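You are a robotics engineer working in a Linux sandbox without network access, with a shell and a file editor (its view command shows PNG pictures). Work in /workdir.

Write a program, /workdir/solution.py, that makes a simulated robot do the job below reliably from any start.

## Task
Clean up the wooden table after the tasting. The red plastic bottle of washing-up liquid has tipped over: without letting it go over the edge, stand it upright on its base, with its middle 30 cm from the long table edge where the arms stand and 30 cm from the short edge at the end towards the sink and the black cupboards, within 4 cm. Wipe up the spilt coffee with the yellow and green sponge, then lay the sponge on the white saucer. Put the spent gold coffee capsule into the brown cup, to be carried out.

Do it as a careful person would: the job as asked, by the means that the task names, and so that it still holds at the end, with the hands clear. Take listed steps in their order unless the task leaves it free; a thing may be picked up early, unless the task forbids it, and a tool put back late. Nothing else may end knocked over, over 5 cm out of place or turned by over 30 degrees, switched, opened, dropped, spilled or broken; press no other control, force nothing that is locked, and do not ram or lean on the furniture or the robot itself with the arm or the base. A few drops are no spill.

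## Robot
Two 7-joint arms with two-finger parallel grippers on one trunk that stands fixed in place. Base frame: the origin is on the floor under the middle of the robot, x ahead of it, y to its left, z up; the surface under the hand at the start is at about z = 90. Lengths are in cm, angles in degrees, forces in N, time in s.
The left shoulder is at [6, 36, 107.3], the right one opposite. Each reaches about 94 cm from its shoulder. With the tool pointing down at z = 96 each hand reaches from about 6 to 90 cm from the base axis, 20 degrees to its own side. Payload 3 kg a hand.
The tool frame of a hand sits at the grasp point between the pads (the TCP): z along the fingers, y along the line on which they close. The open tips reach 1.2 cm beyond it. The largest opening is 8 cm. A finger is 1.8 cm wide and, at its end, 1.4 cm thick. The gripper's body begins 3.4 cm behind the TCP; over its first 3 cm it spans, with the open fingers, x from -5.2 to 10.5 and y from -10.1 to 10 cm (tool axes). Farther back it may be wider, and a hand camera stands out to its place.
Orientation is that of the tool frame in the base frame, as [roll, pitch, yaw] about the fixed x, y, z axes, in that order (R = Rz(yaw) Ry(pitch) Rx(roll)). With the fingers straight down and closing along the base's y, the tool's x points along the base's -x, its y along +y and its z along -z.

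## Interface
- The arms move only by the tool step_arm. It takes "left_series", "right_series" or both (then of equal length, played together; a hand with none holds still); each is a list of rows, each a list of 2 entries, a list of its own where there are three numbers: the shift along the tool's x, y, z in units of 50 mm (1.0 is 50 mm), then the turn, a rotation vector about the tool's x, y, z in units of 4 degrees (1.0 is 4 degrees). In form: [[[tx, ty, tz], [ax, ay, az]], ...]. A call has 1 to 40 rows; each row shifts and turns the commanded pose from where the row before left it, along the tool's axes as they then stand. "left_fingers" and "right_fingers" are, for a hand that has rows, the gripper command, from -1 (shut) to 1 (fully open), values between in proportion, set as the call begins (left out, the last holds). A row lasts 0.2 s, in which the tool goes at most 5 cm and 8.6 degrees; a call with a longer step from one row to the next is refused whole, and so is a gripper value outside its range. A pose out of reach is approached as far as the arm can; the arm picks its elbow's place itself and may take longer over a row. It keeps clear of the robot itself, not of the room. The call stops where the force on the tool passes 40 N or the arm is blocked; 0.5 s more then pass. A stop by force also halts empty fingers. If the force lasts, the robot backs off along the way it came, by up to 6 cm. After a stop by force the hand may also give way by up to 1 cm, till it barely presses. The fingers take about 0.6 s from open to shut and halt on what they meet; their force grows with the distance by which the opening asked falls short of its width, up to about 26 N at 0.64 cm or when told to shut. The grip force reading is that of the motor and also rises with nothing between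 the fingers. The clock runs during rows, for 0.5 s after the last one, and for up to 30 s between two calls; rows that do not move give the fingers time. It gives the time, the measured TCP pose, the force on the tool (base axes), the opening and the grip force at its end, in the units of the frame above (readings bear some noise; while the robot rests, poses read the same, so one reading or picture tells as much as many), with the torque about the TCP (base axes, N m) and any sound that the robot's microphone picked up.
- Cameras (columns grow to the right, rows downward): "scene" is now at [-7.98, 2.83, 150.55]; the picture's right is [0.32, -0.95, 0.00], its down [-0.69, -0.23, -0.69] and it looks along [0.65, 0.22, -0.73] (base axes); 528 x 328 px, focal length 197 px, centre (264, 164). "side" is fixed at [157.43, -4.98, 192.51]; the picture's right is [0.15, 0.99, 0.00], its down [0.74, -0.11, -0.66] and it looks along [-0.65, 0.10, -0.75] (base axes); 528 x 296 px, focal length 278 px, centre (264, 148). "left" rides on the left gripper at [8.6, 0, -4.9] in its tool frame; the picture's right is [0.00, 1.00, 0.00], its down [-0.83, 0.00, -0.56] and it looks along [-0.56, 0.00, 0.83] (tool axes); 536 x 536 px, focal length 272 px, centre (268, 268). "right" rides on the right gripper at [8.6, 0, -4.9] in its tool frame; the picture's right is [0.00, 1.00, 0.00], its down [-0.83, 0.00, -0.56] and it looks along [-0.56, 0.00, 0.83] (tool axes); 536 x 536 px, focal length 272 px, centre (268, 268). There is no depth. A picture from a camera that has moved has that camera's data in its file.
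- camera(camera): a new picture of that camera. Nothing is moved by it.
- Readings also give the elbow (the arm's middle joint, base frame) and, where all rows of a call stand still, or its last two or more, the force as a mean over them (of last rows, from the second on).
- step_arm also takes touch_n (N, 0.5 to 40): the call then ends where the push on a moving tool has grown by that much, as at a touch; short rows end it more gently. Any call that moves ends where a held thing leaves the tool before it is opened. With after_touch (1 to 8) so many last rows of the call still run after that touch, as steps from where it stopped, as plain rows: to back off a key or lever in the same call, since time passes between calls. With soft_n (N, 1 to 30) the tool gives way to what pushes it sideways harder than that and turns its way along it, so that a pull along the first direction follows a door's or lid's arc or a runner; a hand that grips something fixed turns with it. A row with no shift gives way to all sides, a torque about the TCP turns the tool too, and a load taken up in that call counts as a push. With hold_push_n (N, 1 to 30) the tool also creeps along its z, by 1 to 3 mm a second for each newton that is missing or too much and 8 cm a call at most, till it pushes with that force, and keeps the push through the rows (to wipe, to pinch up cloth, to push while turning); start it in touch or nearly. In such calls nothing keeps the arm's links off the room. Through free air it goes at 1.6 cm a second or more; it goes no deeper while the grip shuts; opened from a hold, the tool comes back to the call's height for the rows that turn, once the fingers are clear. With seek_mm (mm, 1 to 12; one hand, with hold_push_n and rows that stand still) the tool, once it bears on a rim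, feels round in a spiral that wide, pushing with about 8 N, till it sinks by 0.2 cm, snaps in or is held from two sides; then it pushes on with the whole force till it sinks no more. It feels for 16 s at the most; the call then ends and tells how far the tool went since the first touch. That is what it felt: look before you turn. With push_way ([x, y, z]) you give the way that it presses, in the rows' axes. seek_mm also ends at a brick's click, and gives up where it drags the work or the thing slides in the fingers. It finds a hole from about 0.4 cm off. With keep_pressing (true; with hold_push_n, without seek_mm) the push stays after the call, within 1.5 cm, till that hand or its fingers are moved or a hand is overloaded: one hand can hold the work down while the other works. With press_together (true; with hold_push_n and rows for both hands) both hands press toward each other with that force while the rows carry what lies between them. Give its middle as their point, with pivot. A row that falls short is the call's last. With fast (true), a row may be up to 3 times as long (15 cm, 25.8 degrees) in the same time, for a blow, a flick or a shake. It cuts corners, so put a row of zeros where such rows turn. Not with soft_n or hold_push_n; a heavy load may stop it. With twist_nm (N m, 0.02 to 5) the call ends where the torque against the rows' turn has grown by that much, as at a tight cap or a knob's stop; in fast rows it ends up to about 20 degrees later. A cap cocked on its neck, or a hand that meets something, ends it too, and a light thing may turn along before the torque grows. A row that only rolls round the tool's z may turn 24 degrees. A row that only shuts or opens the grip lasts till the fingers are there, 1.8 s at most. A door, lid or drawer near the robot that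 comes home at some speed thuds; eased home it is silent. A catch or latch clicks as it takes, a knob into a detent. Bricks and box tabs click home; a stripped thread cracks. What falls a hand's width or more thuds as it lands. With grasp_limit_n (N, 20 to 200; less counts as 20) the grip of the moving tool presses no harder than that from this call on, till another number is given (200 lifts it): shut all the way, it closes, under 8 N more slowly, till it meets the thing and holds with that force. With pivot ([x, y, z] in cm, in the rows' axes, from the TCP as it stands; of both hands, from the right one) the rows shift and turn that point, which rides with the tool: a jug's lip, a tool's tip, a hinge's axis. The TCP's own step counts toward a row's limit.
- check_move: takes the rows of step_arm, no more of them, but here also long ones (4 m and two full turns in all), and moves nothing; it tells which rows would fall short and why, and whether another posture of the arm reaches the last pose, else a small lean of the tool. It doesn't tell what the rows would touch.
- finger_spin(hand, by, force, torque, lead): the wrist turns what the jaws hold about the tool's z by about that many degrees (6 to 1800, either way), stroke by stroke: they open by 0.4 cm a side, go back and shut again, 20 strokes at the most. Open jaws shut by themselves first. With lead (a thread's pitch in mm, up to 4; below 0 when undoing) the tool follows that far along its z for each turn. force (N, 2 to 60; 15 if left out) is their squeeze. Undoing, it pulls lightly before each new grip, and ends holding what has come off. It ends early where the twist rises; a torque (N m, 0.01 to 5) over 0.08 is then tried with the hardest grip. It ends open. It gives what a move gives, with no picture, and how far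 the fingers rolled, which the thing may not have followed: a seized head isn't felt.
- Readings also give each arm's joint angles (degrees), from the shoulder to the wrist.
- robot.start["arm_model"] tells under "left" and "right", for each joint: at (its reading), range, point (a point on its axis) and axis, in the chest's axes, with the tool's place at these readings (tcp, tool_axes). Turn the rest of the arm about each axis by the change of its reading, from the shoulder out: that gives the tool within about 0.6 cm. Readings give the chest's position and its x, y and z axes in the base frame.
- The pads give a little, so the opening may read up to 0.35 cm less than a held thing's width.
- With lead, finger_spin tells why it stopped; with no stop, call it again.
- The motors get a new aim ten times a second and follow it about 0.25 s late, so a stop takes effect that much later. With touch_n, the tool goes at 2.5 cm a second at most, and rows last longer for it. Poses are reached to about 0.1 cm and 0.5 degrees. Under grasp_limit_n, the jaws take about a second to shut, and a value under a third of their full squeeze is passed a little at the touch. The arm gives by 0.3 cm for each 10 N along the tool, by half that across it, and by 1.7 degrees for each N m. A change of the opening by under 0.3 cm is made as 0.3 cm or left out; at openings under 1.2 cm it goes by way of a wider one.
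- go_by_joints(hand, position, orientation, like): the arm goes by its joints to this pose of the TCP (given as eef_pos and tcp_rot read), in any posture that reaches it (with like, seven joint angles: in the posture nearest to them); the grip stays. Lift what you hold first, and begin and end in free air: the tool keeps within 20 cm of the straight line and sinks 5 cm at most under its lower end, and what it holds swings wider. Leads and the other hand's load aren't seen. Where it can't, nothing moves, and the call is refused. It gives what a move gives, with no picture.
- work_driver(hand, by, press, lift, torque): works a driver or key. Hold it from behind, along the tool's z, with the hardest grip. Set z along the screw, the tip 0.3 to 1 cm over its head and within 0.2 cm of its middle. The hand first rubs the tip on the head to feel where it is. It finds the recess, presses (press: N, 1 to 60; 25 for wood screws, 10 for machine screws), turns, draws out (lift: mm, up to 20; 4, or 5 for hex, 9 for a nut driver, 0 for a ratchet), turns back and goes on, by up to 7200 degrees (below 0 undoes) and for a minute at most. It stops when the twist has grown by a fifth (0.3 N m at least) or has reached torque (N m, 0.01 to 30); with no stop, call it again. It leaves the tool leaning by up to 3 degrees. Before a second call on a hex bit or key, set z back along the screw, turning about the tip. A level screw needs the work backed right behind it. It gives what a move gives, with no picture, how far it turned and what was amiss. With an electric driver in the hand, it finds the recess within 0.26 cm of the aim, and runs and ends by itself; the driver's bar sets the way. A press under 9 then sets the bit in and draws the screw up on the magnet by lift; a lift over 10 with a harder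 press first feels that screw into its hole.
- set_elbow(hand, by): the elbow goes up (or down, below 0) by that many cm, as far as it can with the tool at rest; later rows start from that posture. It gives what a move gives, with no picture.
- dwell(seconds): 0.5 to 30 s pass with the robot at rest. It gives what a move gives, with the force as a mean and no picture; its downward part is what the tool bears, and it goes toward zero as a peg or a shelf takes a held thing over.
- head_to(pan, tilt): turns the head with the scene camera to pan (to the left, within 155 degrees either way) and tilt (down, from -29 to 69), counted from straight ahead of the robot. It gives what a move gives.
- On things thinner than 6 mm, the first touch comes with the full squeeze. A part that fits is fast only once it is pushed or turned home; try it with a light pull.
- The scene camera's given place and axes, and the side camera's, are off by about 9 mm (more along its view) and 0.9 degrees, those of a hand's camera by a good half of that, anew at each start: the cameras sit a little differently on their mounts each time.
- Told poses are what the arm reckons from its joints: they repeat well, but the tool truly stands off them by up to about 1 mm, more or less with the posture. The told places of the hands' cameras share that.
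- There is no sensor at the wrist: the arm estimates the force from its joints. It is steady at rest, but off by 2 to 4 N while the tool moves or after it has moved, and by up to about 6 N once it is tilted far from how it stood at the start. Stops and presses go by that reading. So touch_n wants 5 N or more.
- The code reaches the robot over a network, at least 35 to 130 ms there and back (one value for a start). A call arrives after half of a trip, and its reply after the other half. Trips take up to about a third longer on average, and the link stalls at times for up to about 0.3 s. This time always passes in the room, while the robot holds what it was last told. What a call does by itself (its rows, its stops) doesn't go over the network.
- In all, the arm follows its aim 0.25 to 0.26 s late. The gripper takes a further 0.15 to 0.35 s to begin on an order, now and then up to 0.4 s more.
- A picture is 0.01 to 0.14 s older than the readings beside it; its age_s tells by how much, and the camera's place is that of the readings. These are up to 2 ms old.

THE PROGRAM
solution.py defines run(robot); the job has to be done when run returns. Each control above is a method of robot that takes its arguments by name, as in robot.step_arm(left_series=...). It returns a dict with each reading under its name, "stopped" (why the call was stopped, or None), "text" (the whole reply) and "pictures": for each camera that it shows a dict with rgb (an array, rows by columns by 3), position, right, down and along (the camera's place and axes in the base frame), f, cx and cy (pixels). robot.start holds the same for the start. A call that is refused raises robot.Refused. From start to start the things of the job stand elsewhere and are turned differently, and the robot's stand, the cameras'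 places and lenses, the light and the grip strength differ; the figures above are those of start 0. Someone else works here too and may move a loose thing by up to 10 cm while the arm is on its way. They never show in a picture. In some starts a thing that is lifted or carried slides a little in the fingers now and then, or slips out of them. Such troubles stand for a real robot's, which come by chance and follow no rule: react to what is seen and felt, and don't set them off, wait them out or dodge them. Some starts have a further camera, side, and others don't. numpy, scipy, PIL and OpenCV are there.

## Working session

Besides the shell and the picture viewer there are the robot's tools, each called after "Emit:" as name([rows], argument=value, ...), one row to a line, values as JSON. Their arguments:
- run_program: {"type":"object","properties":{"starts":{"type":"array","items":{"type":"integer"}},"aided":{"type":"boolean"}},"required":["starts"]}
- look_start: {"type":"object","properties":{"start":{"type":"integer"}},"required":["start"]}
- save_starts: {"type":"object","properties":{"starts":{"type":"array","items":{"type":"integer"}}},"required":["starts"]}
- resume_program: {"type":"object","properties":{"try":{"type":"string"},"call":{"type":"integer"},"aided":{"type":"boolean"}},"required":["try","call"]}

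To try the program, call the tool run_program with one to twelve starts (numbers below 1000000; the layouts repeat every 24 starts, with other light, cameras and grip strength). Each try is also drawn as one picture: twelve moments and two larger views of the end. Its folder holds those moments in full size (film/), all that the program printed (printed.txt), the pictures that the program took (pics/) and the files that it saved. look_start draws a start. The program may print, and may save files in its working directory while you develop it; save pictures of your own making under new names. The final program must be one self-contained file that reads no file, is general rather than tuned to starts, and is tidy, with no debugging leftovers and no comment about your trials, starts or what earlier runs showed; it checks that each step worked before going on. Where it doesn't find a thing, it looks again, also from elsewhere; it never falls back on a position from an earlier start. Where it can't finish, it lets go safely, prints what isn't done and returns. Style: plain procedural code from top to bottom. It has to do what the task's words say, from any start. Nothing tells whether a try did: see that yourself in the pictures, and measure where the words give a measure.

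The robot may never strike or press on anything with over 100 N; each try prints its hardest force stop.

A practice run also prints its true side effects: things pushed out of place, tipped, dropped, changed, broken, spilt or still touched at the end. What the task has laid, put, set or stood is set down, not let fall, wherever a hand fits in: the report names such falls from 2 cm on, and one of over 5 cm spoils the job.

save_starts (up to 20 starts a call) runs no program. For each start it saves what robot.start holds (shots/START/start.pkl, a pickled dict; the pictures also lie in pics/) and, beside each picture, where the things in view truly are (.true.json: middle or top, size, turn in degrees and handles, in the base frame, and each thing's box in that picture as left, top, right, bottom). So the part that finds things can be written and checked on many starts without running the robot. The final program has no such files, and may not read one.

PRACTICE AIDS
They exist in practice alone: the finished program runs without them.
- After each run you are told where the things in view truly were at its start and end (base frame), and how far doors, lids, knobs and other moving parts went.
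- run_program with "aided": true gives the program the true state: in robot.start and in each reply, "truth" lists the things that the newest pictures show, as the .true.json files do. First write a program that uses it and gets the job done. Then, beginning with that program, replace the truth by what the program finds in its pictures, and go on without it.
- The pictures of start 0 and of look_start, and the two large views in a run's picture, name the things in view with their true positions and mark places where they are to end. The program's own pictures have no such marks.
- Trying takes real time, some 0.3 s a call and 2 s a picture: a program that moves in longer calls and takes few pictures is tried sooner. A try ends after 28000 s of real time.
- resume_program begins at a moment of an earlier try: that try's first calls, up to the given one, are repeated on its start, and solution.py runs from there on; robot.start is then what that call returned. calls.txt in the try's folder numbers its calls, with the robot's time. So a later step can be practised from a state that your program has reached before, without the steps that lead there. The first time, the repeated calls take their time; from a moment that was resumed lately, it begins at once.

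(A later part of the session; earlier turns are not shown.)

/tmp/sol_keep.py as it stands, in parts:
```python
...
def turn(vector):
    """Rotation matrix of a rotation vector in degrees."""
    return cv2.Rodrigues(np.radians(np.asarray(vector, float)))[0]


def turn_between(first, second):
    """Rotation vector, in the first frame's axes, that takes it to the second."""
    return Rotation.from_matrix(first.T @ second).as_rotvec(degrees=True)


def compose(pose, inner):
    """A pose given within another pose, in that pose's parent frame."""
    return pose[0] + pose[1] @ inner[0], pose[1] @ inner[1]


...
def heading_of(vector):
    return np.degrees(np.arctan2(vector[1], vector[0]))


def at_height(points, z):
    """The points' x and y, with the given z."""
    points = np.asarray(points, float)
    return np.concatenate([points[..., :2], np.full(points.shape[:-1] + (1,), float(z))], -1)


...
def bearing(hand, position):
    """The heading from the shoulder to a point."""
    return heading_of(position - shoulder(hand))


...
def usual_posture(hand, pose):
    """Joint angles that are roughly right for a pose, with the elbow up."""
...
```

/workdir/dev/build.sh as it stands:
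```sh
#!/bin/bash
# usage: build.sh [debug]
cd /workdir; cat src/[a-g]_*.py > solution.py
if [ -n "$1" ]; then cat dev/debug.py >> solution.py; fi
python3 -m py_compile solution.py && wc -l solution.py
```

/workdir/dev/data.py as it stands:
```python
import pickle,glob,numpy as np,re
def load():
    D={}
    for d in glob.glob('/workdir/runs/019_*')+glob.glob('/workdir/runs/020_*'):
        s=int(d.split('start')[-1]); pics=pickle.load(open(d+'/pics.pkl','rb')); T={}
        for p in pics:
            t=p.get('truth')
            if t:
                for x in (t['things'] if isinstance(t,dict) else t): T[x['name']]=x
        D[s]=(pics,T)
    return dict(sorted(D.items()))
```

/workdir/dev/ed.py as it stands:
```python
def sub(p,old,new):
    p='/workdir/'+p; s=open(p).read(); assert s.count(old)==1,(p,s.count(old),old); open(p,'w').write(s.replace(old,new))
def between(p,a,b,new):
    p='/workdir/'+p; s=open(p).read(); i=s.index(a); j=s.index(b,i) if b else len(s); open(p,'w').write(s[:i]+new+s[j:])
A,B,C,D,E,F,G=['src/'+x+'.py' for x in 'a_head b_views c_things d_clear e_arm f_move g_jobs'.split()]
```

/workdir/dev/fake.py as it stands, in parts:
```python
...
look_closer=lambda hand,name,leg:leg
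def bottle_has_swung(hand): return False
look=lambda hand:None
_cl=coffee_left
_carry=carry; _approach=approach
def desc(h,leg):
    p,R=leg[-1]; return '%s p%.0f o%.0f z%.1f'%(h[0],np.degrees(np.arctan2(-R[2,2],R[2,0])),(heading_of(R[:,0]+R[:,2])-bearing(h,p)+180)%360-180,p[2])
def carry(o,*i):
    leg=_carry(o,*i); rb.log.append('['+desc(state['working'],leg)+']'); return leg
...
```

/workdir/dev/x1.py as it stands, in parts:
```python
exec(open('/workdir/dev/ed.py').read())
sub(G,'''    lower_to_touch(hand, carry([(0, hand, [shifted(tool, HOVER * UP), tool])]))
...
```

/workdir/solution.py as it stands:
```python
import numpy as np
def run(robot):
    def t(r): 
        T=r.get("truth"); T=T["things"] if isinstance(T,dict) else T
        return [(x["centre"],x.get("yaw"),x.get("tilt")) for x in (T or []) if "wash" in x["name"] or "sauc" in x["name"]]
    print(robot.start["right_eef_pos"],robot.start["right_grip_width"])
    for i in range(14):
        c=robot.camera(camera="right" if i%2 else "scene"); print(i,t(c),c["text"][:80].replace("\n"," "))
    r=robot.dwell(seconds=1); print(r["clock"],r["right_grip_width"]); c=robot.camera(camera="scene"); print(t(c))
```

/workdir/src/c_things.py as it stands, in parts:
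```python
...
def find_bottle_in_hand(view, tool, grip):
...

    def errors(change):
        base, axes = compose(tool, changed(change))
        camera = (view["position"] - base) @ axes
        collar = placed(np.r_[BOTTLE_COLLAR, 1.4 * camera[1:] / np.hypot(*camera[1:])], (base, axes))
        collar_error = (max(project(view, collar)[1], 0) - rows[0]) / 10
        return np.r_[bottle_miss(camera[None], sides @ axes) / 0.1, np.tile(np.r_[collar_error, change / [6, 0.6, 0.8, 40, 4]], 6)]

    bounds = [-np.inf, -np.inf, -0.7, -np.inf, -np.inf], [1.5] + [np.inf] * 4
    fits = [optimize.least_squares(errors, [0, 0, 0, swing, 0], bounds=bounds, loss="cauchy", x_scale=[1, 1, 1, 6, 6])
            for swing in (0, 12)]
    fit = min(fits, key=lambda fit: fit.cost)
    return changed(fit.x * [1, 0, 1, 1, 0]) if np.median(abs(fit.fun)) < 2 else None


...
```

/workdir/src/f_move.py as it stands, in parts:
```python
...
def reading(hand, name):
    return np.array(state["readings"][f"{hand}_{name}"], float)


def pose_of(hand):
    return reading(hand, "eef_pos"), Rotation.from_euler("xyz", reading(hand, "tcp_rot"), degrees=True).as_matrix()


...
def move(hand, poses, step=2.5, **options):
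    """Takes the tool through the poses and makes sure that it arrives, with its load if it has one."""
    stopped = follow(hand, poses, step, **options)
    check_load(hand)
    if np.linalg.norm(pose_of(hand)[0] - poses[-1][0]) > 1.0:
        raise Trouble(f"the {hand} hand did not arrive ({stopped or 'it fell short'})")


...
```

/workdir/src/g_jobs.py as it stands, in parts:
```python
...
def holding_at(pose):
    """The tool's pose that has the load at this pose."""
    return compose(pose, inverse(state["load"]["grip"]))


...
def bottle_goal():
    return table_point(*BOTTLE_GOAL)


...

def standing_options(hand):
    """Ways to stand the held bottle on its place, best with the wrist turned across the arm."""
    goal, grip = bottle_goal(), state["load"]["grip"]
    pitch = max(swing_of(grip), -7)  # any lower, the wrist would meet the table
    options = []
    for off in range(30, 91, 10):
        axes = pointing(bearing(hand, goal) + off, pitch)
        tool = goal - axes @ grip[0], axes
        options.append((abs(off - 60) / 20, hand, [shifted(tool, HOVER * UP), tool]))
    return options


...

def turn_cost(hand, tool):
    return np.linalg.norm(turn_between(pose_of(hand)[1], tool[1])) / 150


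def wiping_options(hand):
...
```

```bash
cd /workdir && cat > dev/x2.py <<'E'
exec(open('/workdir/dev/ed.py').read())
sub(C,'[1.5] + [np.inf] * 4','[0.6] + [np.inf] * 4')
sub(G,'''def standing_options(hand):''','''def gliding_options(hand):
    """Ways to bring the bottle's base over its place while it still lies, so that a slip does little harm."""
    goal, (base, axes) = bottle_goal(), compose(pose_of(hand), state["load"]["grip"])
    options = []
    for off in range(70, 121, 10):
        turned = turn((bearing(hand, goal) + off - heading_of(axes[:, 0])) * UP) @ axes
        options.append((abs(off - 80) / 20 - 5, hand, [holding_at((at_height(goal, base[2]), turned))]))
    return options


def standing_options(hand):''')
sub(G,'''    bottle_has_swung(hand)
    for _ in range(3):
''','''    bottle_has_swung(hand)
    carry(gliding_options(hand) + standing_options(hand))
    bottle_has_swung(hand)
    for _ in range(3):
''')
E
python3 dev/x2.py; cat dev/fake.py
```

```text
import sys,time,glob; sys.path.insert(0,'dev')
from data import *
exec(''.join(open(f).read() for f in sorted(glob.glob('src/[a-g]_*.py'))))
np.set_printoptions(precision=1,suppress=True,linewidth=250)
D=load(); M=pickle.load(open('dev/mounts.pkl','rb')); ST=pickle.load(open('shots/0/start.pkl','rb'))
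class Refused(Exception): pass
class Fake:
    Refused=Refused
    def __init__(s): s.q={h:np.array(ST[h+'_joint angles']) for h in HANDS}; s.w={h:8. for h in HANDS}; s.f={h:0 for h in HANDS}; s.log=[]
    def rep(s,stopped=None):
        r={'stopped':stopped,'text':'ok'}
        for h in HANDS:
            p,R=arm_frames(h,s.q[h])[0]
            r.update({h+'_eef_pos':p,h+'_tcp_rot':Rotation.from_matrix(R).as_euler('xyz',degrees=True),h+'_joint angles':s.q[h],h+'_grip_width':s.w[h],h+'_finger_force':s.f[h]})
        return r
    def go_by_joints(s,hand,position,orientation,like): s.q[hand]=np.array(like); return s.rep()
    def dwell(s,**k): return s.rep()
    def check_move(s,**k): return {'text':'ok'}
    def step_arm(s,touch_n=None,**k):
        h='left' if 'left_series' in k else 'right'
        if h+'_fingers' in k:
            w=(k[h+'_fingers']+1)*4; held={'bottle':7.6,'sponge':4.2,'capsule':2.6}[s.target]
            s.w[h]=max(w,held) if w<held+0.01 and w<4.3 and (w==0 or s.target=='sponge') else w; s.f[h]=20*(w==0 or abs(w-4.2)<0.01)
        p,R=arm_frames(h,s.q[h])[0]
        for t,a in k[h+'_series']:
            p=p+R@np.array(t)*5; R=R@turn(np.array(a)*4)
            q=solve_arm(h,(p,R),s.q[h])
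            if q is None: s.log.append('SHORT'); break
            s.q[h]=q
            pts=placed(hand_points(s.w[h]),(p,R))
            if state['load']:
                n=len(HAND_BODY); low=placed(placed(SHAPES[state['load']['name']][::7],state['load']['grip']),(p,R))[:,2].min()-(1.0 if state['load']['name']=='sponge' and apart(p,known('saucer')[0])<3 else 0); s.top=max(s.top,low)
                if touch_n and low<90.05: return s.rep('touch')
            for n,f in s.obst.items():
                d=f(np.r_[pts,arm_points(h,q)]).min()
                if d<s.near.get(n,(9,))[0]: s.near[n]=(d,)
        return s.rep()
def cyl(c,r,top): return lambda P:np.maximum(apart(P,c)-r(P[:,2]-90),P[:,2]-top)
def obst(T):
    o={}; c=lambda n:np.array(T[n]['centre'])
    o['tamper']=cyl(c('tamper'),lambda z:np.where(z<2,2.8,1.7),98.2)
    o['jug']=cyl(c('server lid'),lambda z:np.interp(z,[0,8,11],[6.2,5.5,4]),102.8)
    R=turn(T['coffee bag']['yaw']*UP)
    def bag(P):
        L=(P-c('coffee bag'))@R; return np.max([abs(L[:,0])-5.35,abs(L[:,1])-np.interp(P[:,2]-90,[0,8,18.4],[3.75,3.5,0.5]),P[:,2]-108.4],0)
    o['bag']=bag
    o['scale']=lambda P:np.max([abs(P[:,0]-c('kitchen scale')[0])-11,abs(P[:,1]-c('kitchen scale')[1])-8.5,P[:,2]-92],0)
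    o['table']=lambda P:P[:,2]-90+2
    return o
look_closer=lambda hand,name,leg:leg
def bottle_has_swung(hand): return False
look=lambda hand:None
_cl=coffee_left
_carry=carry; _approach=approach
def desc(h,leg):
    p,R=leg[-1]; return '%s p%.0f o%.0f z%.1f'%(h[0],np.degrees(np.arctan2(-R[2,2],R[2,0])),(heading_of(R[:,0]+R[:,2])-bearing(h,p)+180)%360-180,p[2])
def carry(o,*i):
    leg=_carry(o,*i); rb.log.append('['+desc(state['working'],leg)+']'); return leg
def approach(o,op,n):
    rb.target=n; r=_approach(o,op,n); rb.log.append(n+':'+(desc(*r) if r else 'NONE')); return r
for s in sorted(D,key=lambda s:s%24):
    if len(sys.argv)>1 and str(s%24) not in sys.argv[1:]: continue
    pics,T=D[s]; rb=Fake(); rb.start=ST; rb.target='bottle'; rb.obst={}
    state.clear(); state.update(robot=rb,mounts=M[s],arms={hand: {key: np.array(value, float) for key, value in ST["arm_model"][hand].items()} for hand in HANDS},chest=(np.array(ST['chest position']),np.eye(3)),spill=np.zeros(GRID.shape[:2],bool),load=None,opening=8,working=None,way_out=[])
    state['readings']=rb.rep()
    V=[make_view(p['cam'],p) for p in pics]; state['table']=find_table(V[3:7]); coffee_left=_cl
    t0=time.time(); take_stock(V[3:7]+V[1:3]); coffee_left=lambda v:np.zeros(GRID.shape[:2],bool)
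    if state['things']['sponge'] is None: state['things']['sponge']=fit_outline([V[9]],'sponge',best_pose([V[9]],'green',np.array([T['sponge']['centre']])+[0,0,1.6],[turn(h*UP) for h in range(0,180,15)],lattice([-3.8, 0, 3.8], [-2.3, 0, 2.3], [0]), lattice([-3, 0, 3], [-4, 4], [0])),[2,2,0,0,0,20])[1]
    rb.obst=obst(T); print('L',s%24,'stock %.1fs'%(time.time()-t0))
    for i,(w,done,do) in enumerate(STEPS):
        rb.near={}; rb.top=90; rb.log=[]; t0=time.time()
        if done(): continue
        try: do()
        except Trouble as e: rb.log.append('TROUBLE '+str(e))
        clear_away()
        print('   ',' '.join(rb.log),'| top %.1f'%(rb.top-90),{k:round(float(v[0]),1) for k,v in rb.near.items() if v[0]<1.8},'%.0fs'%(time.time()-t0))
```

```bash
cd /workdir && sed 's/for i,(w,done,do) in enumerate(STEPS):/for i,(w,done,do) in enumerate(STEPS[1:2]):/' dev/fake.py > dev/fakeb.py && time python3 dev/fakeb.py 2>&1 | paste - - | cut -c1-200
```

```text
L 0 stock 1.2s	    bottle:r p89 o-49 z92.8 [r p89 o70 z95.8] [r p-0 o60 z100.1] | top 9.3 {'tamper': 0.5} 1s
L 1 stock 1.2s	    bottle:r p89 o-49 z92.7 [r p89 o69 z95.7] [r p-0 o60 z100.1] | top 3.2 {'tamper': 0.4} 1s
L 2 stock 1.1s	    bottle:r p90 o-41 z92.6 [r p90 o69 z95.6] [r p-0 o60 z100.1] | top 3.1 {'tamper': 0.5} 1s
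L 3 stock 1.1s	    bottle:NONE bottle:r p90 o-63 z93.0 | top 0.0 {} 1s
L 4 stock 1.1s	    bottle:r p91 o-40 z92.3 [r p91 o59 z95.3] [r p-0 o60 z100.1] | top 10.7 {'tamper': 0.4} 1s
L 5 stock 1.2s	    bottle:r p90 o0 z92.6 [r p90 o69 z95.6] [r p-0 o60 z100.1] | top 3.1 {'tamper': 0.5} 1s
L 6 stock 1.1s	    bottle:r p89 o-30 z92.6 [r p89 o59 z95.6] [r p-0 o60 z100.1] | top 10.0 {} 1s
L 7 stock 1.1s	    bottle:r p90 o-25 z92.7 [r p90 o68 z95.7] [r p-0 o60 z100.1] | top 3.2 {'tamper': 0.4} 1s
L 8 stock 1.0s	    bottle:r p89 o-42 z92.6 [r p89 o69 z95.6] [r p-0 o60 z100.1] | top 3.2 {'tamper': 0.4} 1s
L 9 stock 1.0s	    bottle:r p90 o-44 z92.3 [r p90 o69 z95.3] [r p-0 o60 z100.1] | top 7.8 {'tamper': 0.5} 1s
L 10 stock 1.0s	    bottle:r p90 o-41 z92.6 [r p90 o69 z95.6] [r p-0 o60 z100.1] | top 10.0 {'tamper': 0.6} 1s
L 11 stock 1.0s	    bottle:r p90 o-52 z92.4 [r p90 o70 z95.4] [r p-0 o60 z100.1] | top 3.9 {'tamper': 0.8} 1s
L 12 stock 1.0s	    bottle:r p90 o-44 z92.4 [r p90 o69 z95.4] [r p-0 o60 z100.1] | top 4.4 {} 1s
L 13 stock 1.0s	    bottle:r p89 o-45 z92.7 [r p89 o69 z95.7] [r p-0 o60 z100.1] | top 8.1 {'tamper': 0.6} 1s
L 14 stock 1.1s	    bottle:NONE bottle:r p90 o-21 z92.9 | top 0.0 {} 1s
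L 15 stock 1.0s	    bottle:r p89 o-35 z92.5 [r p89 o68 z95.5] [r p-0 o60 z100.1] | top 5.5 {'tamper': 0.5} 1s
L 16 stock 1.0s	    bottle:r p89 o-35 z92.5 [r p89 o70 z95.5] [r p-0 o60 z100.1] | top 3.0 {'tamper': 0.4} 1s
L 17 stock 1.0s	    bottle:r p87 o-41 z93.4 [r p87 o77 z96.4] [r p-0 o61 z100.1] | top 4.4 {'tamper': 1.0} 1s
L 18 stock 1.1s	    bottle:r p90 o0 z92.6 [r p90 o69 z95.6] [r p-0 o60 z100.1] | top 3.1 {'tamper': 0.6} 1s
L 19 stock 1.0s	    bottle:r p91 o-62 z92.5 | top 0.0 {} 1s
L 20 stock 1.1s	    bottle:r p89 o-32 z92.7 [r p89 o68 z95.7] [r p-0 o60 z100.1] | top 10.2 {'tamper': 0.6} 1s
L 21 stock 1.1s	    bottle:r p90 o-38 z92.6 [r p90 o60 z95.6] [r p-0 o60 z100.1] | top 10.0 {'tamper': 0.3} 1s
L 22 stock 1.1s	    bottle:r p90 o-32 z92.4 [r p90 o68 z95.4] [r p-0 o60 z100.1] | top 9.9 {'tamper': 0.4} 1s
L 23 stock 1.1s	    bottle:r p89 o-50 z92.7 [r p89 o70 z95.7] [r p-0 o60 z100.1] | top 9.2 {'tamper': 0.6} 1s
real	0m58.809s
user	1m1.864s
sys	0m2.239s
```

```bash
cd /workdir && cat > dev/x3.py <<'E'
exec(open('/workdir/dev/ed.py').read())
between(G,'def gliding_options','def standing_options','''def gliding_options(hand):
    """Ways to have the bottle still lying, with its base over its place and the wrist turned across the arm."""
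    goal, (base, axes) = bottle_goal(), compose(pose_of(hand), state["load"]["grip"])
    options = []
    for off in range(70, 121, 10):
        turned = turn((bearing(hand, goal) + off - heading_of(axes[:, 0])) * UP) @ axes
        options.append((abs(off - 80) / 20, hand, [holding_at((at_height(goal, base[2]), turned))]))
    return options


''')
sub(G,'''    carry(gliding_options(hand) + standing_options(hand))
''','''    # It travels and turns lying low, where a slip does little harm, and is raised only over its place.
    position, axes = pose_of(hand)
    carry([(-5, hand, [(at_height(bottle_goal(), position[2]), axes)])] + gliding_options(hand))
    carry(gliding_options(hand))
''')
E
python3 dev/x3.py; time python3 dev/fakeb.py 2>&1 | paste - - | cut -c1-200
```

```text
L 0 stock 1.1s	    bottle:r p89 o-49 z92.8 [r p89 o-33 z95.8] [r p89 o70 z95.8] [r p-0 o60 z100.1] | top 8.3 {'tamper': 0.5} 2s
L 1 stock 1.0s	    bottle:r p89 o-49 z92.7 [r p89 o-23 z95.7] [r p89 o69 z95.7] [r p-0 o60 z100.1] | top 3.2 {'tamper': 0.4} 2s
L 2 stock 1.0s	    bottle:r p90 o-41 z92.6 [r p90 o-15 z95.6] [r p90 o69 z95.6] [r p-0 o60 z100.1] | top 3.1 {'tamper': 0.5} 2s
L 3 stock 1.0s	    bottle:NONE bottle:r p90 o-63 z93.0 | top 0.0 {} 1s
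L 4 stock 1.0s	    bottle:r p91 o-40 z92.3 [r p91 o-23 z95.3] [r p91 o59 z95.2] [r p-0 o60 z100.1] | top 9.8 {'tamper': 0.4} 2s
L 5 stock 1.1s	    bottle:r p90 o0 z92.6 [r p90 o25 z95.6] [r p90 o69 z95.6] [r p-0 o60 z100.1] | top 3.1 {'tamper': 0.5} 2s
L 6 stock 1.0s	    bottle:r p89 o-30 z92.6 [r p89 o-11 z95.6] [r p89 o59 z95.6] [r p-0 o60 z100.1] | top 8.9 {} 2s
L 7 stock 1.1s	    bottle:r p90 o-25 z92.7 [r p90 o1 z95.7] [r p90 o68 z95.6] [r p-0 o60 z100.1] | top 3.1 {'tamper': 0.4} 2s
L 8 stock 1.0s	    bottle:r p89 o-42 z92.6 [r p89 o-16 z95.6] [r p89 o69 z95.6] [r p-0 o60 z100.1] | top 3.2 {'tamper': 0.4} 2s
L 9 stock 1.0s	    bottle:r p90 o-44 z92.3 [r p90 o-24 z95.3] [r p90 o69 z95.3] [r p-0 o60 z100.1] | top 2.9 {'tamper': 0.5} 2s
L 10 stock 1.0s	    bottle:r p90 o-41 z92.6 [r p90 o-23 z95.6] [r p90 o69 z95.5] [r p-0 o60 z100.1] | top 9.0 {'tamper': 0.6} 2s
L 11 stock 1.0s	    bottle:r p90 o-52 z92.4 [r p90 o-30 z95.4] [r p90 o70 z95.5] [r p-0 o60 z100.1] | top 3.0 {'tamper': 0.8} 2s
L 12 stock 1.0s	    bottle:r p90 o-44 z92.4 [r p90 o-18 z95.4] [r p90 o69 z95.4] [r p-0 o60 z100.1] | top 4.4 {} 1s
L 13 stock 1.0s	    bottle:r p89 o-45 z92.7 [r p89 o-24 z95.7] [r p89 o69 z95.7] [r p-0 o60 z100.1] | top 3.2 {'tamper': 0.6} 1s
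L 14 stock 1.0s	    bottle:NONE bottle:r p90 o-21 z92.9 | top 0.0 {} 1s
L 15 stock 0.9s	    bottle:r p89 o-35 z92.5 [r p89 o1 z95.5] [r p89 o68 z95.5] [r p-0 o60 z100.1] | top 3.0 {'tamper': 0.5} 2s
L 16 stock 1.0s	    bottle:r p89 o-35 z92.5 [r p89 o-10 z95.5] [r p89 o70 z95.5] [r p-0 o60 z100.1] | top 3.0 {'tamper': 0.4} 2s
L 17 stock 0.9s	    bottle:r p87 o-41 z93.4 [r p87 o-11 z96.4] [r p87 o77 z96.4] [r p-0 o61 z100.1] | top 3.4 {'tamper': 1.0} 2s
L 18 stock 1.1s	    bottle:r p90 o0 z92.6 [r p90 o26 z95.6] [r p90 o69 z95.6] [r p-0 o60 z100.1] | top 3.1 {'tamper': 0.6} 2s
L 19 stock 1.0s	    bottle:r p91 o-62 z92.5 | top 0.0 {} 1s
L 20 stock 1.0s	    bottle:r p89 o-32 z92.7 [r p89 o-12 z95.7] [r p89 o68 z95.7] [r p-0 o60 z100.1] | top 9.1 {'tamper': 0.6} 2s
L 21 stock 1.0s	    bottle:r p90 o-38 z92.6 [r p90 o-22 z95.6] [r p90 o60 z95.6] [r p-0 o60 z100.1] | top 9.0 {'tamper': 0.3} 2s
L 22 stock 1.0s	    bottle:r p90 o-32 z92.4 [r p90 o-11 z95.4] [r p90 o68 z95.4] [r p-0 o60 z100.1] | top 8.9 {'tamper': 0.4} 2s
L 23 stock 1.0s	    bottle:r p89 o-50 z92.7 [r p89 o-34 z95.7] [r p89 o70 z95.7] [r p-0 o60 z100.1] | top 9.1 {'tamper': 0.6} 2s
real	1m2.130s
user	1m4.915s
sys	0m2.461s
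```

```bash
cd /workdir && sed -i "s|leg=_carry(o,\*i); rb.log.append('\['+desc(state\['working'\],leg)+'\]'); return leg|rb.top=90; leg=_carry(o,*i); rb.log.append('['+desc(state['working'],leg)+' top %.1f]'%(rb.top-90)); return leg|" dev/fakeb.py && sed -i "s|print('L',s%24,'stock %.1fs'%(time.time()-t0))|print('L',s%24,np.array(T['tamper']['centre'][:2])-bottle_goal()[:2],np.array(T['saucer']['centre'][:2])-bottle_goal()[:2])|" dev/fakeb.py && python3 dev/fakeb.py 0 1 4 6 10 20 21 22 23 2>&1 | paste - - | cut -c1-220
```

```text
L 0 [-13.9  20.7] [27.3 43.6]	    bottle:r p89 o-49 z92.8 [r p89 o-33 z95.8 top 3.3] [r p89 o70 z95.8 top 8.3] [r p-0 o60 z100.1 top 3.3] | top 3.3 {'tamper': 0.5} 2s
L 1 [-17.9  24.5] [ 5.4 51. ]	    bottle:r p89 o-49 z92.7 [r p89 o-23 z95.7 top 3.1] [r p89 o69 z95.7 top 3.2] [r p-0 o60 z100.1 top 3.1] | top 3.1 {'tamper': 0.4} 2s
L 4 [-8.6 20.9] [13.  40.5]	    bottle:r p91 o-40 z92.3 [r p91 o-23 z95.3 top 2.7] [r p91 o59 z95.2 top 9.8] [r p-0 o60 z100.1 top 2.8] | top 2.8 {'tamper': 0.4} 2s
L 6 [-7.1 20.7] [ 6.3 37.7]	    bottle:r p89 o-30 z92.6 [r p89 o-11 z95.6 top 3.0] [r p89 o59 z95.6 top 8.9] [r p-0 o60 z100.1 top 3.1] | top 3.1 {} 2s
L 10 [-10.4  20.9] [ 9.9 50.8]	    bottle:r p90 o-41 z92.6 [r p90 o-23 z95.6 top 3.0] [r p90 o69 z95.5 top 9.0] [r p-0 o60 z100.1 top 3.1] | top 3.1 {'tamper': 0.6} 2s
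L 20 [-8.8 20.7] [ 2.6 53.1]	    bottle:r p89 o-32 z92.7 [r p89 o-12 z95.7 top 3.1] [r p89 o68 z95.7 top 9.1] [r p-0 o60 z100.1 top 3.1] | top 3.1 {'tamper': 0.6} 1s
L 21 [-9.2 20.6] [11.7 37.7]	    bottle:r p90 o-38 z92.6 [r p90 o-22 z95.6 top 3.1] [r p90 o60 z95.6 top 9.0] [r p-0 o60 z100.1 top 3.1] | top 3.1 {'tamper': 0.3} 2s
L 22 [-7.9 21.1] [ 6.1 39.8]	    bottle:r p90 o-32 z92.4 [r p90 o-11 z95.4 top 2.9] [r p90 o68 z95.4 top 8.9] [r p-0 o60 z100.1 top 2.9] | top 2.9 {'tamper': 0.4} 2s
L 23 [-14.   20.7] [14.8 51.3]	    bottle:r p89 o-50 z92.7 [r p89 o-34 z95.7 top 3.1] [r p89 o70 z95.7 top 9.1] [r p-0 o60 z100.1 top 3.1] | top 3.1 {'tamper': 0.6} 2s
```

```bash
cd /workdir && cat > dev/x4.py <<'E'
exec(open('/workdir/dev/ed.py').read())
between(G,'def gliding_options','def standing_options','''def gliding_options(hand):
    """Ways to turn the lying bottle over its place, till the wrist is across the arm, and bring its base there."""
    goal, (base, axes) = bottle_goal(), compose(pose_of(hand), state["load"]["grip"])
    options = []
    for off in range(70, 121, 10):
        turned = turn((bearing(hand, goal) + off - heading_of(axes[:, 0])) * UP) @ axes
        tool = holding_at((at_height(goal, base[2]), turned))
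        options.append((abs(off - 80) / 20, hand, [(at_height(goal, tool[0][2]), tool[1]), tool]))
    return options


''')
sub(G,'''    position, axes = pose_of(hand)
    carry([(-5, hand, [(at_height(bottle_goal(), position[2]), axes)])] + gliding_options(hand))
    carry(gliding_options(hand))
''','''    move(hand, carry(gliding_options(hand))[1:])
''')
E
python3 dev/x4.py; time python3 dev/fakeb.py 2>&1 | paste - - | cut -c1-220
```

```text
L 0 [-13.9  20.7] [27.3 43.6]	    bottle:r p89 o-49 z92.8 [r p89 o70 z95.8 top 3.8] [r p-0 o60 z100.1 top 3.2] | top 3.2 {'tamper': 0.5} 1s
L 1 [-17.9  24.5] [ 5.4 51. ]	    bottle:r p89 o-49 z92.7 [r p89 o69 z95.7 top 3.2] [r p-0 o60 z100.1 top 3.1] | top 3.1 {'tamper': 0.4} 1s
L 2 [-17.9  24.8] [10.6 41.8]	    bottle:r p90 o-41 z92.6 [r p90 o69 z95.6 top 3.1] [r p-0 o60 z100.1 top 3.0] | top 3.0 {'tamper': 0.5} 1s
L 3 [-15.2  20.8] [ 7.5 20.6]	    bottle:NONE bottle:r p90 o-63 z93.0 | top 0.0 {} 1s
L 4 [-8.6 20.9] [13.  40.5]	    bottle:r p91 o-40 z92.3 [r p91 o59 z95.3 top 2.8] [r p-0 o60 z100.1 top 2.9] | top 2.9 {'tamper': 0.4} 1s
L 5 [-8.3 20.8] [16.1 45.4]	    bottle:r p90 o0 z92.6 [r p90 o69 z95.6 top 3.1] [r p-0 o60 z100.1 top 3.1] | top 3.1 {'tamper': 0.5} 1s
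L 6 [-7.1 20.7] [ 6.3 37.7]	    bottle:r p89 o-30 z92.6 [r p89 o59 z95.6 top 3.1] [r p-0 o60 z100.1 top 3.1] | top 3.1 {} 1s
L 7 [-14.2  20.8] [15.  48.5]	    bottle:r p90 o-25 z92.7 [r p90 o68 z95.7 top 5.6] [r p-0 o60 z100.1 top 3.1] | top 3.1 {'tamper': 0.4} 1s
L 8 [-17.9  24.2] [19.7 52.3]	    bottle:r p89 o-42 z92.6 [r p89 o69 z95.6 top 3.1] [r p-0 o60 z100.1 top 3.1] | top 3.1 {'tamper': 0.4} 1s
L 9 [-14.9  21. ] [10.8 34.6]	    bottle:r p90 o-44 z92.3 [r p90 o69 z95.3 top 2.8] [r p-0 o60 z100.1 top 2.9] | top 2.9 {'tamper': 0.5} 1s
L 10 [-10.4  20.9] [ 9.9 50.8]	    bottle:r p90 o-41 z92.6 [r p90 o69 z95.6 top 3.1] [r p-0 o60 z100.1 top 3.0] | top 3.0 {'tamper': 0.6} 1s
L 11 [-17.9  24.1] [ 8.8 31.2]	    bottle:r p90 o-52 z92.4 [r p90 o70 z95.4 top 3.0] [r p-0 o60 z100.1 top 2.9] | top 2.9 {'tamper': 0.8} 1s
L 12 [-17.9  27.9] [ 7.7 26.2]	    bottle:r p90 o-44 z92.4 [r p90 o69 z95.4 top 4.4] [r p-0 o60 z100.1 top 2.9] | top 2.9 {} 1s
L 13 [-14.7  21.1] [10.2 30.4]	    bottle:r p89 o-45 z92.7 [r p89 o69 z95.7 top 4.2] [r p-0 o60 z100.1 top 3.0] | top 3.0 {'tamper': 0.6} 1s
L 14 [-11.2  21. ] [ 5.7 24.8]	    bottle:NONE bottle:r p90 o-21 z92.9 | top 0.0 {} 1s
L 15 [-18.   27.3] [ 8.8 41.8]	    bottle:r p89 o-35 z92.5 [r p89 o68 z95.5 top 5.5] [r p-0 o60 z100.1 top 3.0] | top 3.0 {'tamper': 0.5} 1s
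L 16 [-17.9  23.9] [ 9.4 52.4]	    bottle:r p89 o-35 z92.5 [r p89 o70 z95.5 top 3.0] [r p-0 o60 z100.1 top 2.9] | top 2.9 {'tamper': 0.4} 1s
L 17 [-17.9  25.9] [ 2.6 25.7]	    bottle:r p87 o-41 z93.4 [r p87 o77 z96.4 top 3.4] [r p-0 o61 z100.1 top 3.1] | top 3.1 {'tamper': 1.0} 1s
L 18 [-7.6 20.7] [13.1 39.1]	    bottle:r p90 o0 z92.6 [r p90 o69 z95.6 top 3.1] [r p-0 o60 z100.1 top 3.0] | top 3.0 {'tamper': 0.6} 1s
L 19 [-17.8  27.1] [ 5.4 28.4]	    bottle:r p91 o-62 z92.5 | top 0.0 {} 1s
L 20 [-8.8 20.7] [ 2.6 53.1]	    bottle:r p89 o-32 z92.7 [r p89 o68 z95.7 top 5.6] [r p-0 o60 z100.1 top 3.1] | top 3.1 {'tamper': 0.6} 1s
L 21 [-9.2 20.6] [11.7 37.7]	    bottle:r p90 o-38 z92.6 [r p90 o60 z95.6 top 3.1] [r p-0 o60 z100.1 top 3.0] | top 3.0 {'tamper': 0.3} 1s
L 22 [-7.9 21.1] [ 6.1 39.8]	    bottle:r p90 o-32 z92.4 [r p90 o68 z95.4 top 5.4] [r p-0 o60 z100.1 top 3.0] | top 3.0 {'tamper': 0.4} 1s
L 23 [-14.   20.7] [14.8 51.3]	    bottle:r p89 o-50 z92.7 [r p89 o70 z95.7 top 3.2] [r p-0 o60 z100.1 top 3.1] | top 3.1 {'tamper': 0.6} 1s
real	0m57.130s
user	1m0.504s
sys	0m2.038s
```

```bash
cd /workdir && cat > dev/x5.py <<'E'
exec(open('/workdir/dev/ed.py').read())
sub(G,'range(70, 121, 10)','range(70, 181, 10)')
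sub('dev/fake.py',"leg=_carry(o,*i); rb.log.append('['+desc(state['working'],leg)+']'); return leg","rb.top=90; h=state['working']; q=rb.q[h][6]; leg=_carry(o,*i); rb.log.append('['+desc(h,leg)+' t%.0f q%.0f]'%(rb.top-90,rb.q[h][6]-q)); return leg")
sub('dev/fake.py',"if done(): continue","if done() or i==1: continue")
E
python3 dev/x5.py; time python3 dev/fake.py > dev/o1.txt 2>&1; cut -c1-200 dev/o1.txt
```

```text
L 0 stock 1.0s
    sponge:l p90 o178 z92.2 [l p90 o-90 z92.2 t2 q88] [l p58 o-107 z99.0 t5 q-22] [l p90 o-105 z93.2 t6 q26] | top 5.5 {} 2s
    capsule:l p70 o162 z92.0 [l p37 o-18 z95.7 t7 q-192] | top 6.8 {} 1s
L 1 stock 1.0s
    sponge:l p90 o41 z92.2 [l p90 o106 z92.2 t2 q38] [l p58 o174 z99.0 t5 q75] [l p90 o153 z93.2 t6 q-20] | top 6.2 {} 2s
    capsule:l p70 o24 z92.0 [l p53 o-0 z95.2 t7 q-36] | top 7.1 {} 1s
L 2 stock 1.0s
    sponge:l p90 o24 z92.2 [l p90 o109 z92.2 t2 q92] [l p58 o176 z99.0 t5 q81] [l p90 o166 z93.2 t5 q-10] | top 5.5 {} 2s
    capsule:l p48 o6 z92.0 [l p53 o-0 z95.2 t7 q-7] | top 7.4 {'jug': 0.4} 1s
L 3 stock 1.0s
    sponge:l p90 o96 z92.2 [l p90 o87 z92.2 t2 q-4] [l p58 o138 z99.0 t5 q55] TROUBLE there is no clear way for the sponge [l p90 o96 z92.2 t5 q-45] | top 4.7 {'table': 1.7} 2s
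    capsule:l p55 o0 z92.0 [l p37 o-24 z95.7 t7 q-26] | top 7.1 {} 1s
L 4 stock 1.0s
    sponge:l p90 o51 z92.2 [l p90 o74 z92.2 t2 q32] [l p58 o88 z99.0 t5 q25] [l p90 o58 z93.2 t5 q-28] | top 5.5 {} 2s
    capsule:l p62 o72 z92.0 [l p68 o-0 z94.6 t7 q-91] | top 7.4 {} 1s
L 5 stock 1.1s
    sponge:r p90 o80 z92.2 [r p90 o98 z92.2 t2 q-25] [r p58 o134 z99.0 t5 q-64] [r p90 o129 z93.2 t6 q7] | top 5.8 {} 2s
    capsule:r p70 o0 z92.0 [r p42 o0 z95.5 t7 q-1] | top 6.9 {} 1s
L 6 stock 1.1s
    capsule:r p62 o0 z92.0 [r p62 o-10 z92.0 t6 q20] | top 6.3 {} 1s
    sponge:l p90 o104 z92.2 [l p90 o-151 z92.2 t2 q81] [l p58 o-130 z99.0 t5 q16] [l p90 o-123 z93.2 t6 q24] | top 5.5 {} 2s
    capsule:l p70 o18 z92.0 [l p37 o-6 z95.7 t7 q-32] | top 6.8 {} 1s
L 7 stock 1.1s
    sponge:r p90 o21 z92.2 [r p90 o43 z92.2 t2 q307] [r p58 o100 z99.0 t5 q-63] [r p90 o97 z93.2 t5 q18] | top 5.5 {} 2s
    capsule:r p80 o-18 z92.0 [r p37 o-24 z95.7 t7 q36] | top 6.7 {} 1s
L 8 stock 1.1s
    sponge:l p90 o146 z92.2 [l p90 o109 z92.2 t2 q-30] [l p58 o176 z99.0 t5 q71] [l p90 o-175 z93.2 t5 q5] | top 5.5 {} 2s
    capsule:l p70 o6 z92.0 [l p47 o36 z95.3 t7 q48] | top 7.0 {} 1s
L 9 stock 1.0s
    sponge:l p90 o86 z92.2 [l p90 o104 z92.2 t2 q21] [l p58 o163 z99.0 t5 q64] [l p90 o155 z93.2 t6 q-8] | top 6.2 {} 2s
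    capsule:l p48 o60 z92.0 [l p37 o-0 z95.7 t10 q-74] | top 10.4 {} 1s
L 10 stock 1.0s
    sponge:l p90 o178 z92.2 [l p90 o169 z92.2 t2 q-22] [l p58 o174 z99.0 t5 q31] [l p90 o153 z93.2 t5 q-22] | top 5.5 {} 2s
    capsule:l p62 o0 z92.0 [l p37 o-12 z96.2 t7 q-25] | top 6.9 {} 1s
L 11 stock 1.1s
    capsule:r p48 o18 z92.0 [r p48 o72 z92.0 t10 q279] | top 10.0 {'bag': 1.6} 1s
    sponge:l p90 o106 z92.2 [l p90 o107 z92.2 t3 q12] [l p58 o50 z99.0 t5 q-34] [l p90 o9 z93.2 t5 q-62] | top 5.5 {} 2s
    capsule:l p70 o18 z92.0 [l p42 o-0 z95.5 t7 q-19] | top 7.1 {} 1s
L 12 stock 1.0s
    sponge:l p90 o-20 z92.2 [l p90 o104 z92.2 t3 q118] [l p58 o-165 z99.0 t5 q94] TROUBLE there is no clear way for the sponge [l p90 o-20 z92.2 t5 q-182] | top 4.7 {'scale': 1.6} 2s
    capsule:l p62 o0 z92.0 [l p42 o24 z95.5 t7 q46] | top 7.0 {} 1s
L 13 stock 1.1s
    sponge:r p90 o32 z92.2 [r p90 o32 z92.2 t2 q-5] [r p58 o85 z99.0 t5 q267] [r p90 o108 z93.2 t6 q-3] | top 6.4 {} 2s
    capsule:l p70 o0 z92.0 [l p78 o0 z94.4 t8 q-2] | top 8.1 {} 1s
L 14 stock 1.1s
    sponge:l p90 o-103 z92.2 [l p90 o-63 z92.2 t2 q39] [l p58 o-73 z99.0 t5 q-43] TROUBLE there is no clear way for the sponge [l p90 o-103 z92.2 t5 q6] | top 4.8 {} 2s
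    capsule:l p62 o24 z92.0 [l p47 o6 z95.3 t7 q-16] | top 7.4 {} 1s
L 15 stock 1.0s
    sponge:l p90 o38 z92.2 [l p90 o128 z92.2 t2 q110] [l p58 o59 z99.0 t5 q-47] [l p90 o31 z93.2 t5 q-46] | top 5.5 {} 2s
    capsule:r p62 o0 z92.0 [r p37 o-12 z96.2 t7 q26] | top 6.9 {} 1s
L 16 stock 1.0s
    sponge:l p90 o86 z92.2 [l p90 o20 z92.2 t4 q-49] [l p58 o37 z99.0 t5 q49] [l p90 o10 z93.2 t5 q-60] | top 5.5 {'tamper': 0.9} 2s
    capsule:r p70 o0 z92.0 [r p37 o0 z96.2 t7 q-4] | top 6.8 {} 1s
L 17 stock 1.0s
    sponge:l p90 o164 z92.2 [l p90 o132 z92.2 t2 q-72] [l p58 o67 z99.0 t5 q-47] TROUBLE there is no clear way for the sponge [l p90 o164 z92.2 t5 q83] | top 4.8 {} 2s
    capsule:l p62 o0 z92.0 [l p47 o0 z95.3 t7 q-0] | top 7.4 {} 1s
L 18 stock 1.1s
    sponge:r p90 o23 z92.2 [r p90 o48 z92.2 t2 q318] [r p58 o134 z99.0 t5 q-79] [r p90 o133 z93.2 t6 q23] | top 6.4 {} 2s
    capsule:r p62 o30 z92.0 [r p37 o-37 z96.9 t7 q108] | top 6.9 {'bag': 1.3} 1s
L 19 stock 1.0s
    sponge:l p90 o-169 z92.2 [l p90 o130 z92.2 t2 q-66] [l p58 o-159 z99.0 t5 q108] [l p90 o-178 z93.2 t6 q-7] | top 5.5 {} 2s
    capsule:l p70 o0 z92.0 [l p37 o49 z96.9 t7 q86] | top 6.8 {} 1s
L 20 stock 1.1s
    sponge:l p90 o113 z92.2 [l p90 o91 z92.2 t3 q-10] [l p58 o99 z99.0 t5 q22] [l p90 o73 z93.2 t5 q-19] | top 5.5 {} 2s
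    capsule:l p62 o-72 z92.0 [l p42 o36 z95.5 t7 q-181] | top 7.0 {} 1s
L 21 stock 1.1s
    sponge:l p90 o165 z92.2 [l p90 o143 z92.2 t2 q-4] [l p58 o160 z99.0 t5 q39] [l p90 o150 z93.2 t6 q-12] | top 5.7 {} 2s
    capsule:l p80 o-6 z92.0 [l p53 o36 z95.2 t7 q57] | top 6.9 {} 1s
L 22 stock 1.1s
    sponge:l p90 o29 z92.2 [l p90 o119 z92.2 t2 q92] [l p58 o99 z99.0 t5 q3] [l p90 o71 z93.2 t6 q-33] | top 5.6 {} 2s
    capsule:l p70 o-6 z92.0 [l p53 o0 z95.1 t7 q3] | top 7.1 {} 1s
L 23 stock 1.1s
    sponge:l p90 o32 z92.2 [l p90 o90 z92.2 t2 q55] [l p58 o162 z99.0 t5 q73] [l p90 o143 z93.2 t6 q-9] | top 6.2 {} 2s
    capsule:l p70 o-144 z92.0 [l p37 o0 z95.7 t7 q-178] | top 6.8 {} 1s
real	1m44.066s
user	1m46.258s
sys	0m3.239s
```

```bash
cd /workdir && cat > dev/x6.py <<'E'
exec(open('/workdir/dev/ed.py').read())
sub(G,'''def turn_cost(hand, tool):
    return np.linalg.norm(turn_between(pose_of(hand)[1], tool[1])) / 150
''','''def turn_cost(hand, tool):
    """Grows with how far the wrist has to roll, which may be the long way round."""
    return abs(usual_posture(hand, tool)[6] - reading(hand, "joint angles")[6]) / 150
''')
sub('dev/fake.py',"if done() or i==1: continue","if done(): continue")
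E
python3 dev/x6.py; time python3 dev/fake.py > dev/o2.txt 2>&1; grep -v bottle: dev/o2.txt | grep -v "^L" | cut -c1-200 | grep -E "sponge|q-?[12][0-9][0-9]|TROUBLE|\] \[" | head -60
```

```text
    sponge:l p90 o178 z92.2 [l p90 o103 z92.2 t2 q-102] [l p58 o140 z99.0 t5 q42] [l p90 o90 z93.2 t6 q-32] | top 5.7 {} 2s
    sponge:l p90 o41 z92.2 [l p90 o39 z92.2 t2 q-20] [l p58 o72 z99.0 t6 q44] [l p90 o48 z93.2 t5 q-29] | top 5.5 {} 2s
    sponge:l p90 o24 z92.2 [l p90 o45 z92.2 t2 q37] [l p58 o55 z99.0 t5 q-3] [l p90 o31 z93.2 t5 q15] | top 5.5 {} 2s
    sponge:l p90 o96 z92.2 [l p90 o87 z92.2 t2 q-4] [l p58 o138 z99.0 t5 q55] TROUBLE there is no clear way for the sponge [l p90 o96 z92.2 t5 q-45] | top 4.7 {'table': 1.7} 2s
    sponge:l p90 o51 z92.2 [l p90 o57 z92.2 t2 q19] [l p58 o72 z99.0 t5 q30] [l p90 o43 z93.2 t6 q-32] | top 5.9 {} 2s
    sponge:r p90 o80 z92.2 [r p90 o73 z92.2 t2 q1] [r p58 o134 z99.0 t5 q-80] [r p90 o159 z93.2 t6 q-13] | top 6.2 {} 2s
    sponge:l p90 o104 z92.2 [l p90 o119 z92.2 t2 q19] [l p58 o98 z99.0 t5 q7] [l p90 o117 z93.2 t6 q3] | top 5.5 {} 2s
    sponge:r p90 o21 z92.2 [r p90 o2 z92.2 t2 q1] [r p58 o-27 z99.0 t5 q70] [r p90 o-68 z93.2 t5 q7] | top 5.5 {} 2s
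    sponge:l p90 o146 z92.2 [l p90 o109 z92.2 t2 q-30] [l p58 o153 z99.0 t5 q56] [l p90 o-175 z93.2 t6 q20] | top 5.8 {} 2s
    sponge:l p90 o86 z92.2 [l p90 o93 z92.2 t2 q9] [l p58 o72 z99.0 t5 q-6] [l p90 o50 z93.2 t5 q-22] | top 5.5 {} 2s
    sponge:l p90 o178 z92.2 [l p90 o169 z92.2 t2 q-22] [l p58 o163 z99.0 t5 q23] [l p90 o168 z93.2 t5 q-1] | top 5.5 {} 2s
    sponge:l p90 o106 z92.2 [l p90 o107 z92.2 t3 q12] [l p58 o150 z99.0 t5 q56] [l p90 o159 z93.2 t6 q3] | top 6.4 {} 2s
    sponge:l p90 o-20 z92.2 [l p90 o73 z92.2 t2 q92] [l p58 o151 z99.0 t5 q82] [l p90 o118 z93.2 t6 q-29] | top 5.8 {} 2s
    sponge:r p90 o32 z92.2 [r p90 o8 z92.2 t2 q10] [r p58 o-38 z99.0 t5 q76] [r p90 o-87 z93.2 t6 q13] | top 5.6 {} 2s
    sponge:l p90 o-103 z92.2 [l p90 o-63 z92.2 t2 q39] [l p58 o-73 z99.0 t5 q-43] TROUBLE there is no clear way for the sponge [l p90 o-103 z92.2 t5 q6] | top 4.8 {} 2s
    sponge:l p90 o38 z92.2 [l p90 o68 z92.2 t2 q57] [l p58 o59 z99.0 t5 q12] [l p90 o76 z93.2 t5 q15] | top 5.5 {} 2s
    sponge:l p90 o86 z92.2 [l p90 o20 z92.2 t4 q-49] [l p58 o18 z99.0 t5 q55] [l p90 o70 z93.2 t5 q-15] | top 5.5 {'tamper': 0.9} 2s
    sponge:l p90 o164 z92.2 [l p90 o98 z92.2 t2 q-104] [l p58 o67 z99.0 t5 q-17] [l p90 o39 z93.2 t5 q-30] | top 5.5 {} 2s
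    sponge:r p90 o23 z92.2 [r p90 o35 z92.2 t2 q-3] [r p58 o-63 z99.0 t5 q137] [r p90 o-122 z93.2 t5 q-4] | top 5.5 {} 2s
    capsule:r p62 o30 z92.0 [r p37 o-37 z96.9 t7 q108] | top 6.9 {'bag': 1.3} 1s
    sponge:l p90 o-169 z92.2 [l p90 o130 z92.2 t2 q-66] [l p58 o-159 z99.0 t5 q108] [l p90 o-178 z93.2 t6 q-7] | top 5.5 {} 2s
    sponge:l p90 o113 z92.2 [l p90 o73 z92.2 t3 q-21] [l p58 o67 z99.0 t5 q9] [l p90 o43 z93.2 t5 q-17] | top 5.5 {} 2s
    sponge:l p90 o165 z92.2 [l p90 o102 z92.2 t2 q-41] [l p58 o82 z99.0 t5 q-0] [l p90 o105 z93.2 t6 q18] | top 5.7 {} 2s
    sponge:l p90 o29 z92.2 [l p90 o28 z92.2 t2 q6] [l p58 o67 z99.0 t5 q50] [l p90 o71 z93.2 t6 q6] | top 5.5 {} 2s
    sponge:l p90 o32 z92.2 [l p90 o21 z92.2 t2 q2] [l p58 o151 z99.0 t5 q128] [l p90 o98 z93.2 t6 q-43] | top 5.6 {} 2s
real	2m17.209s
user	2m17.742s
sys	0m4.885s
```

```bash
cd /workdir && bash dev/build.sh debug && cat >> solution.py <<'E'
STEPS[:] = STEPS[1:2]
E
```

```text
1538 solution.py
```

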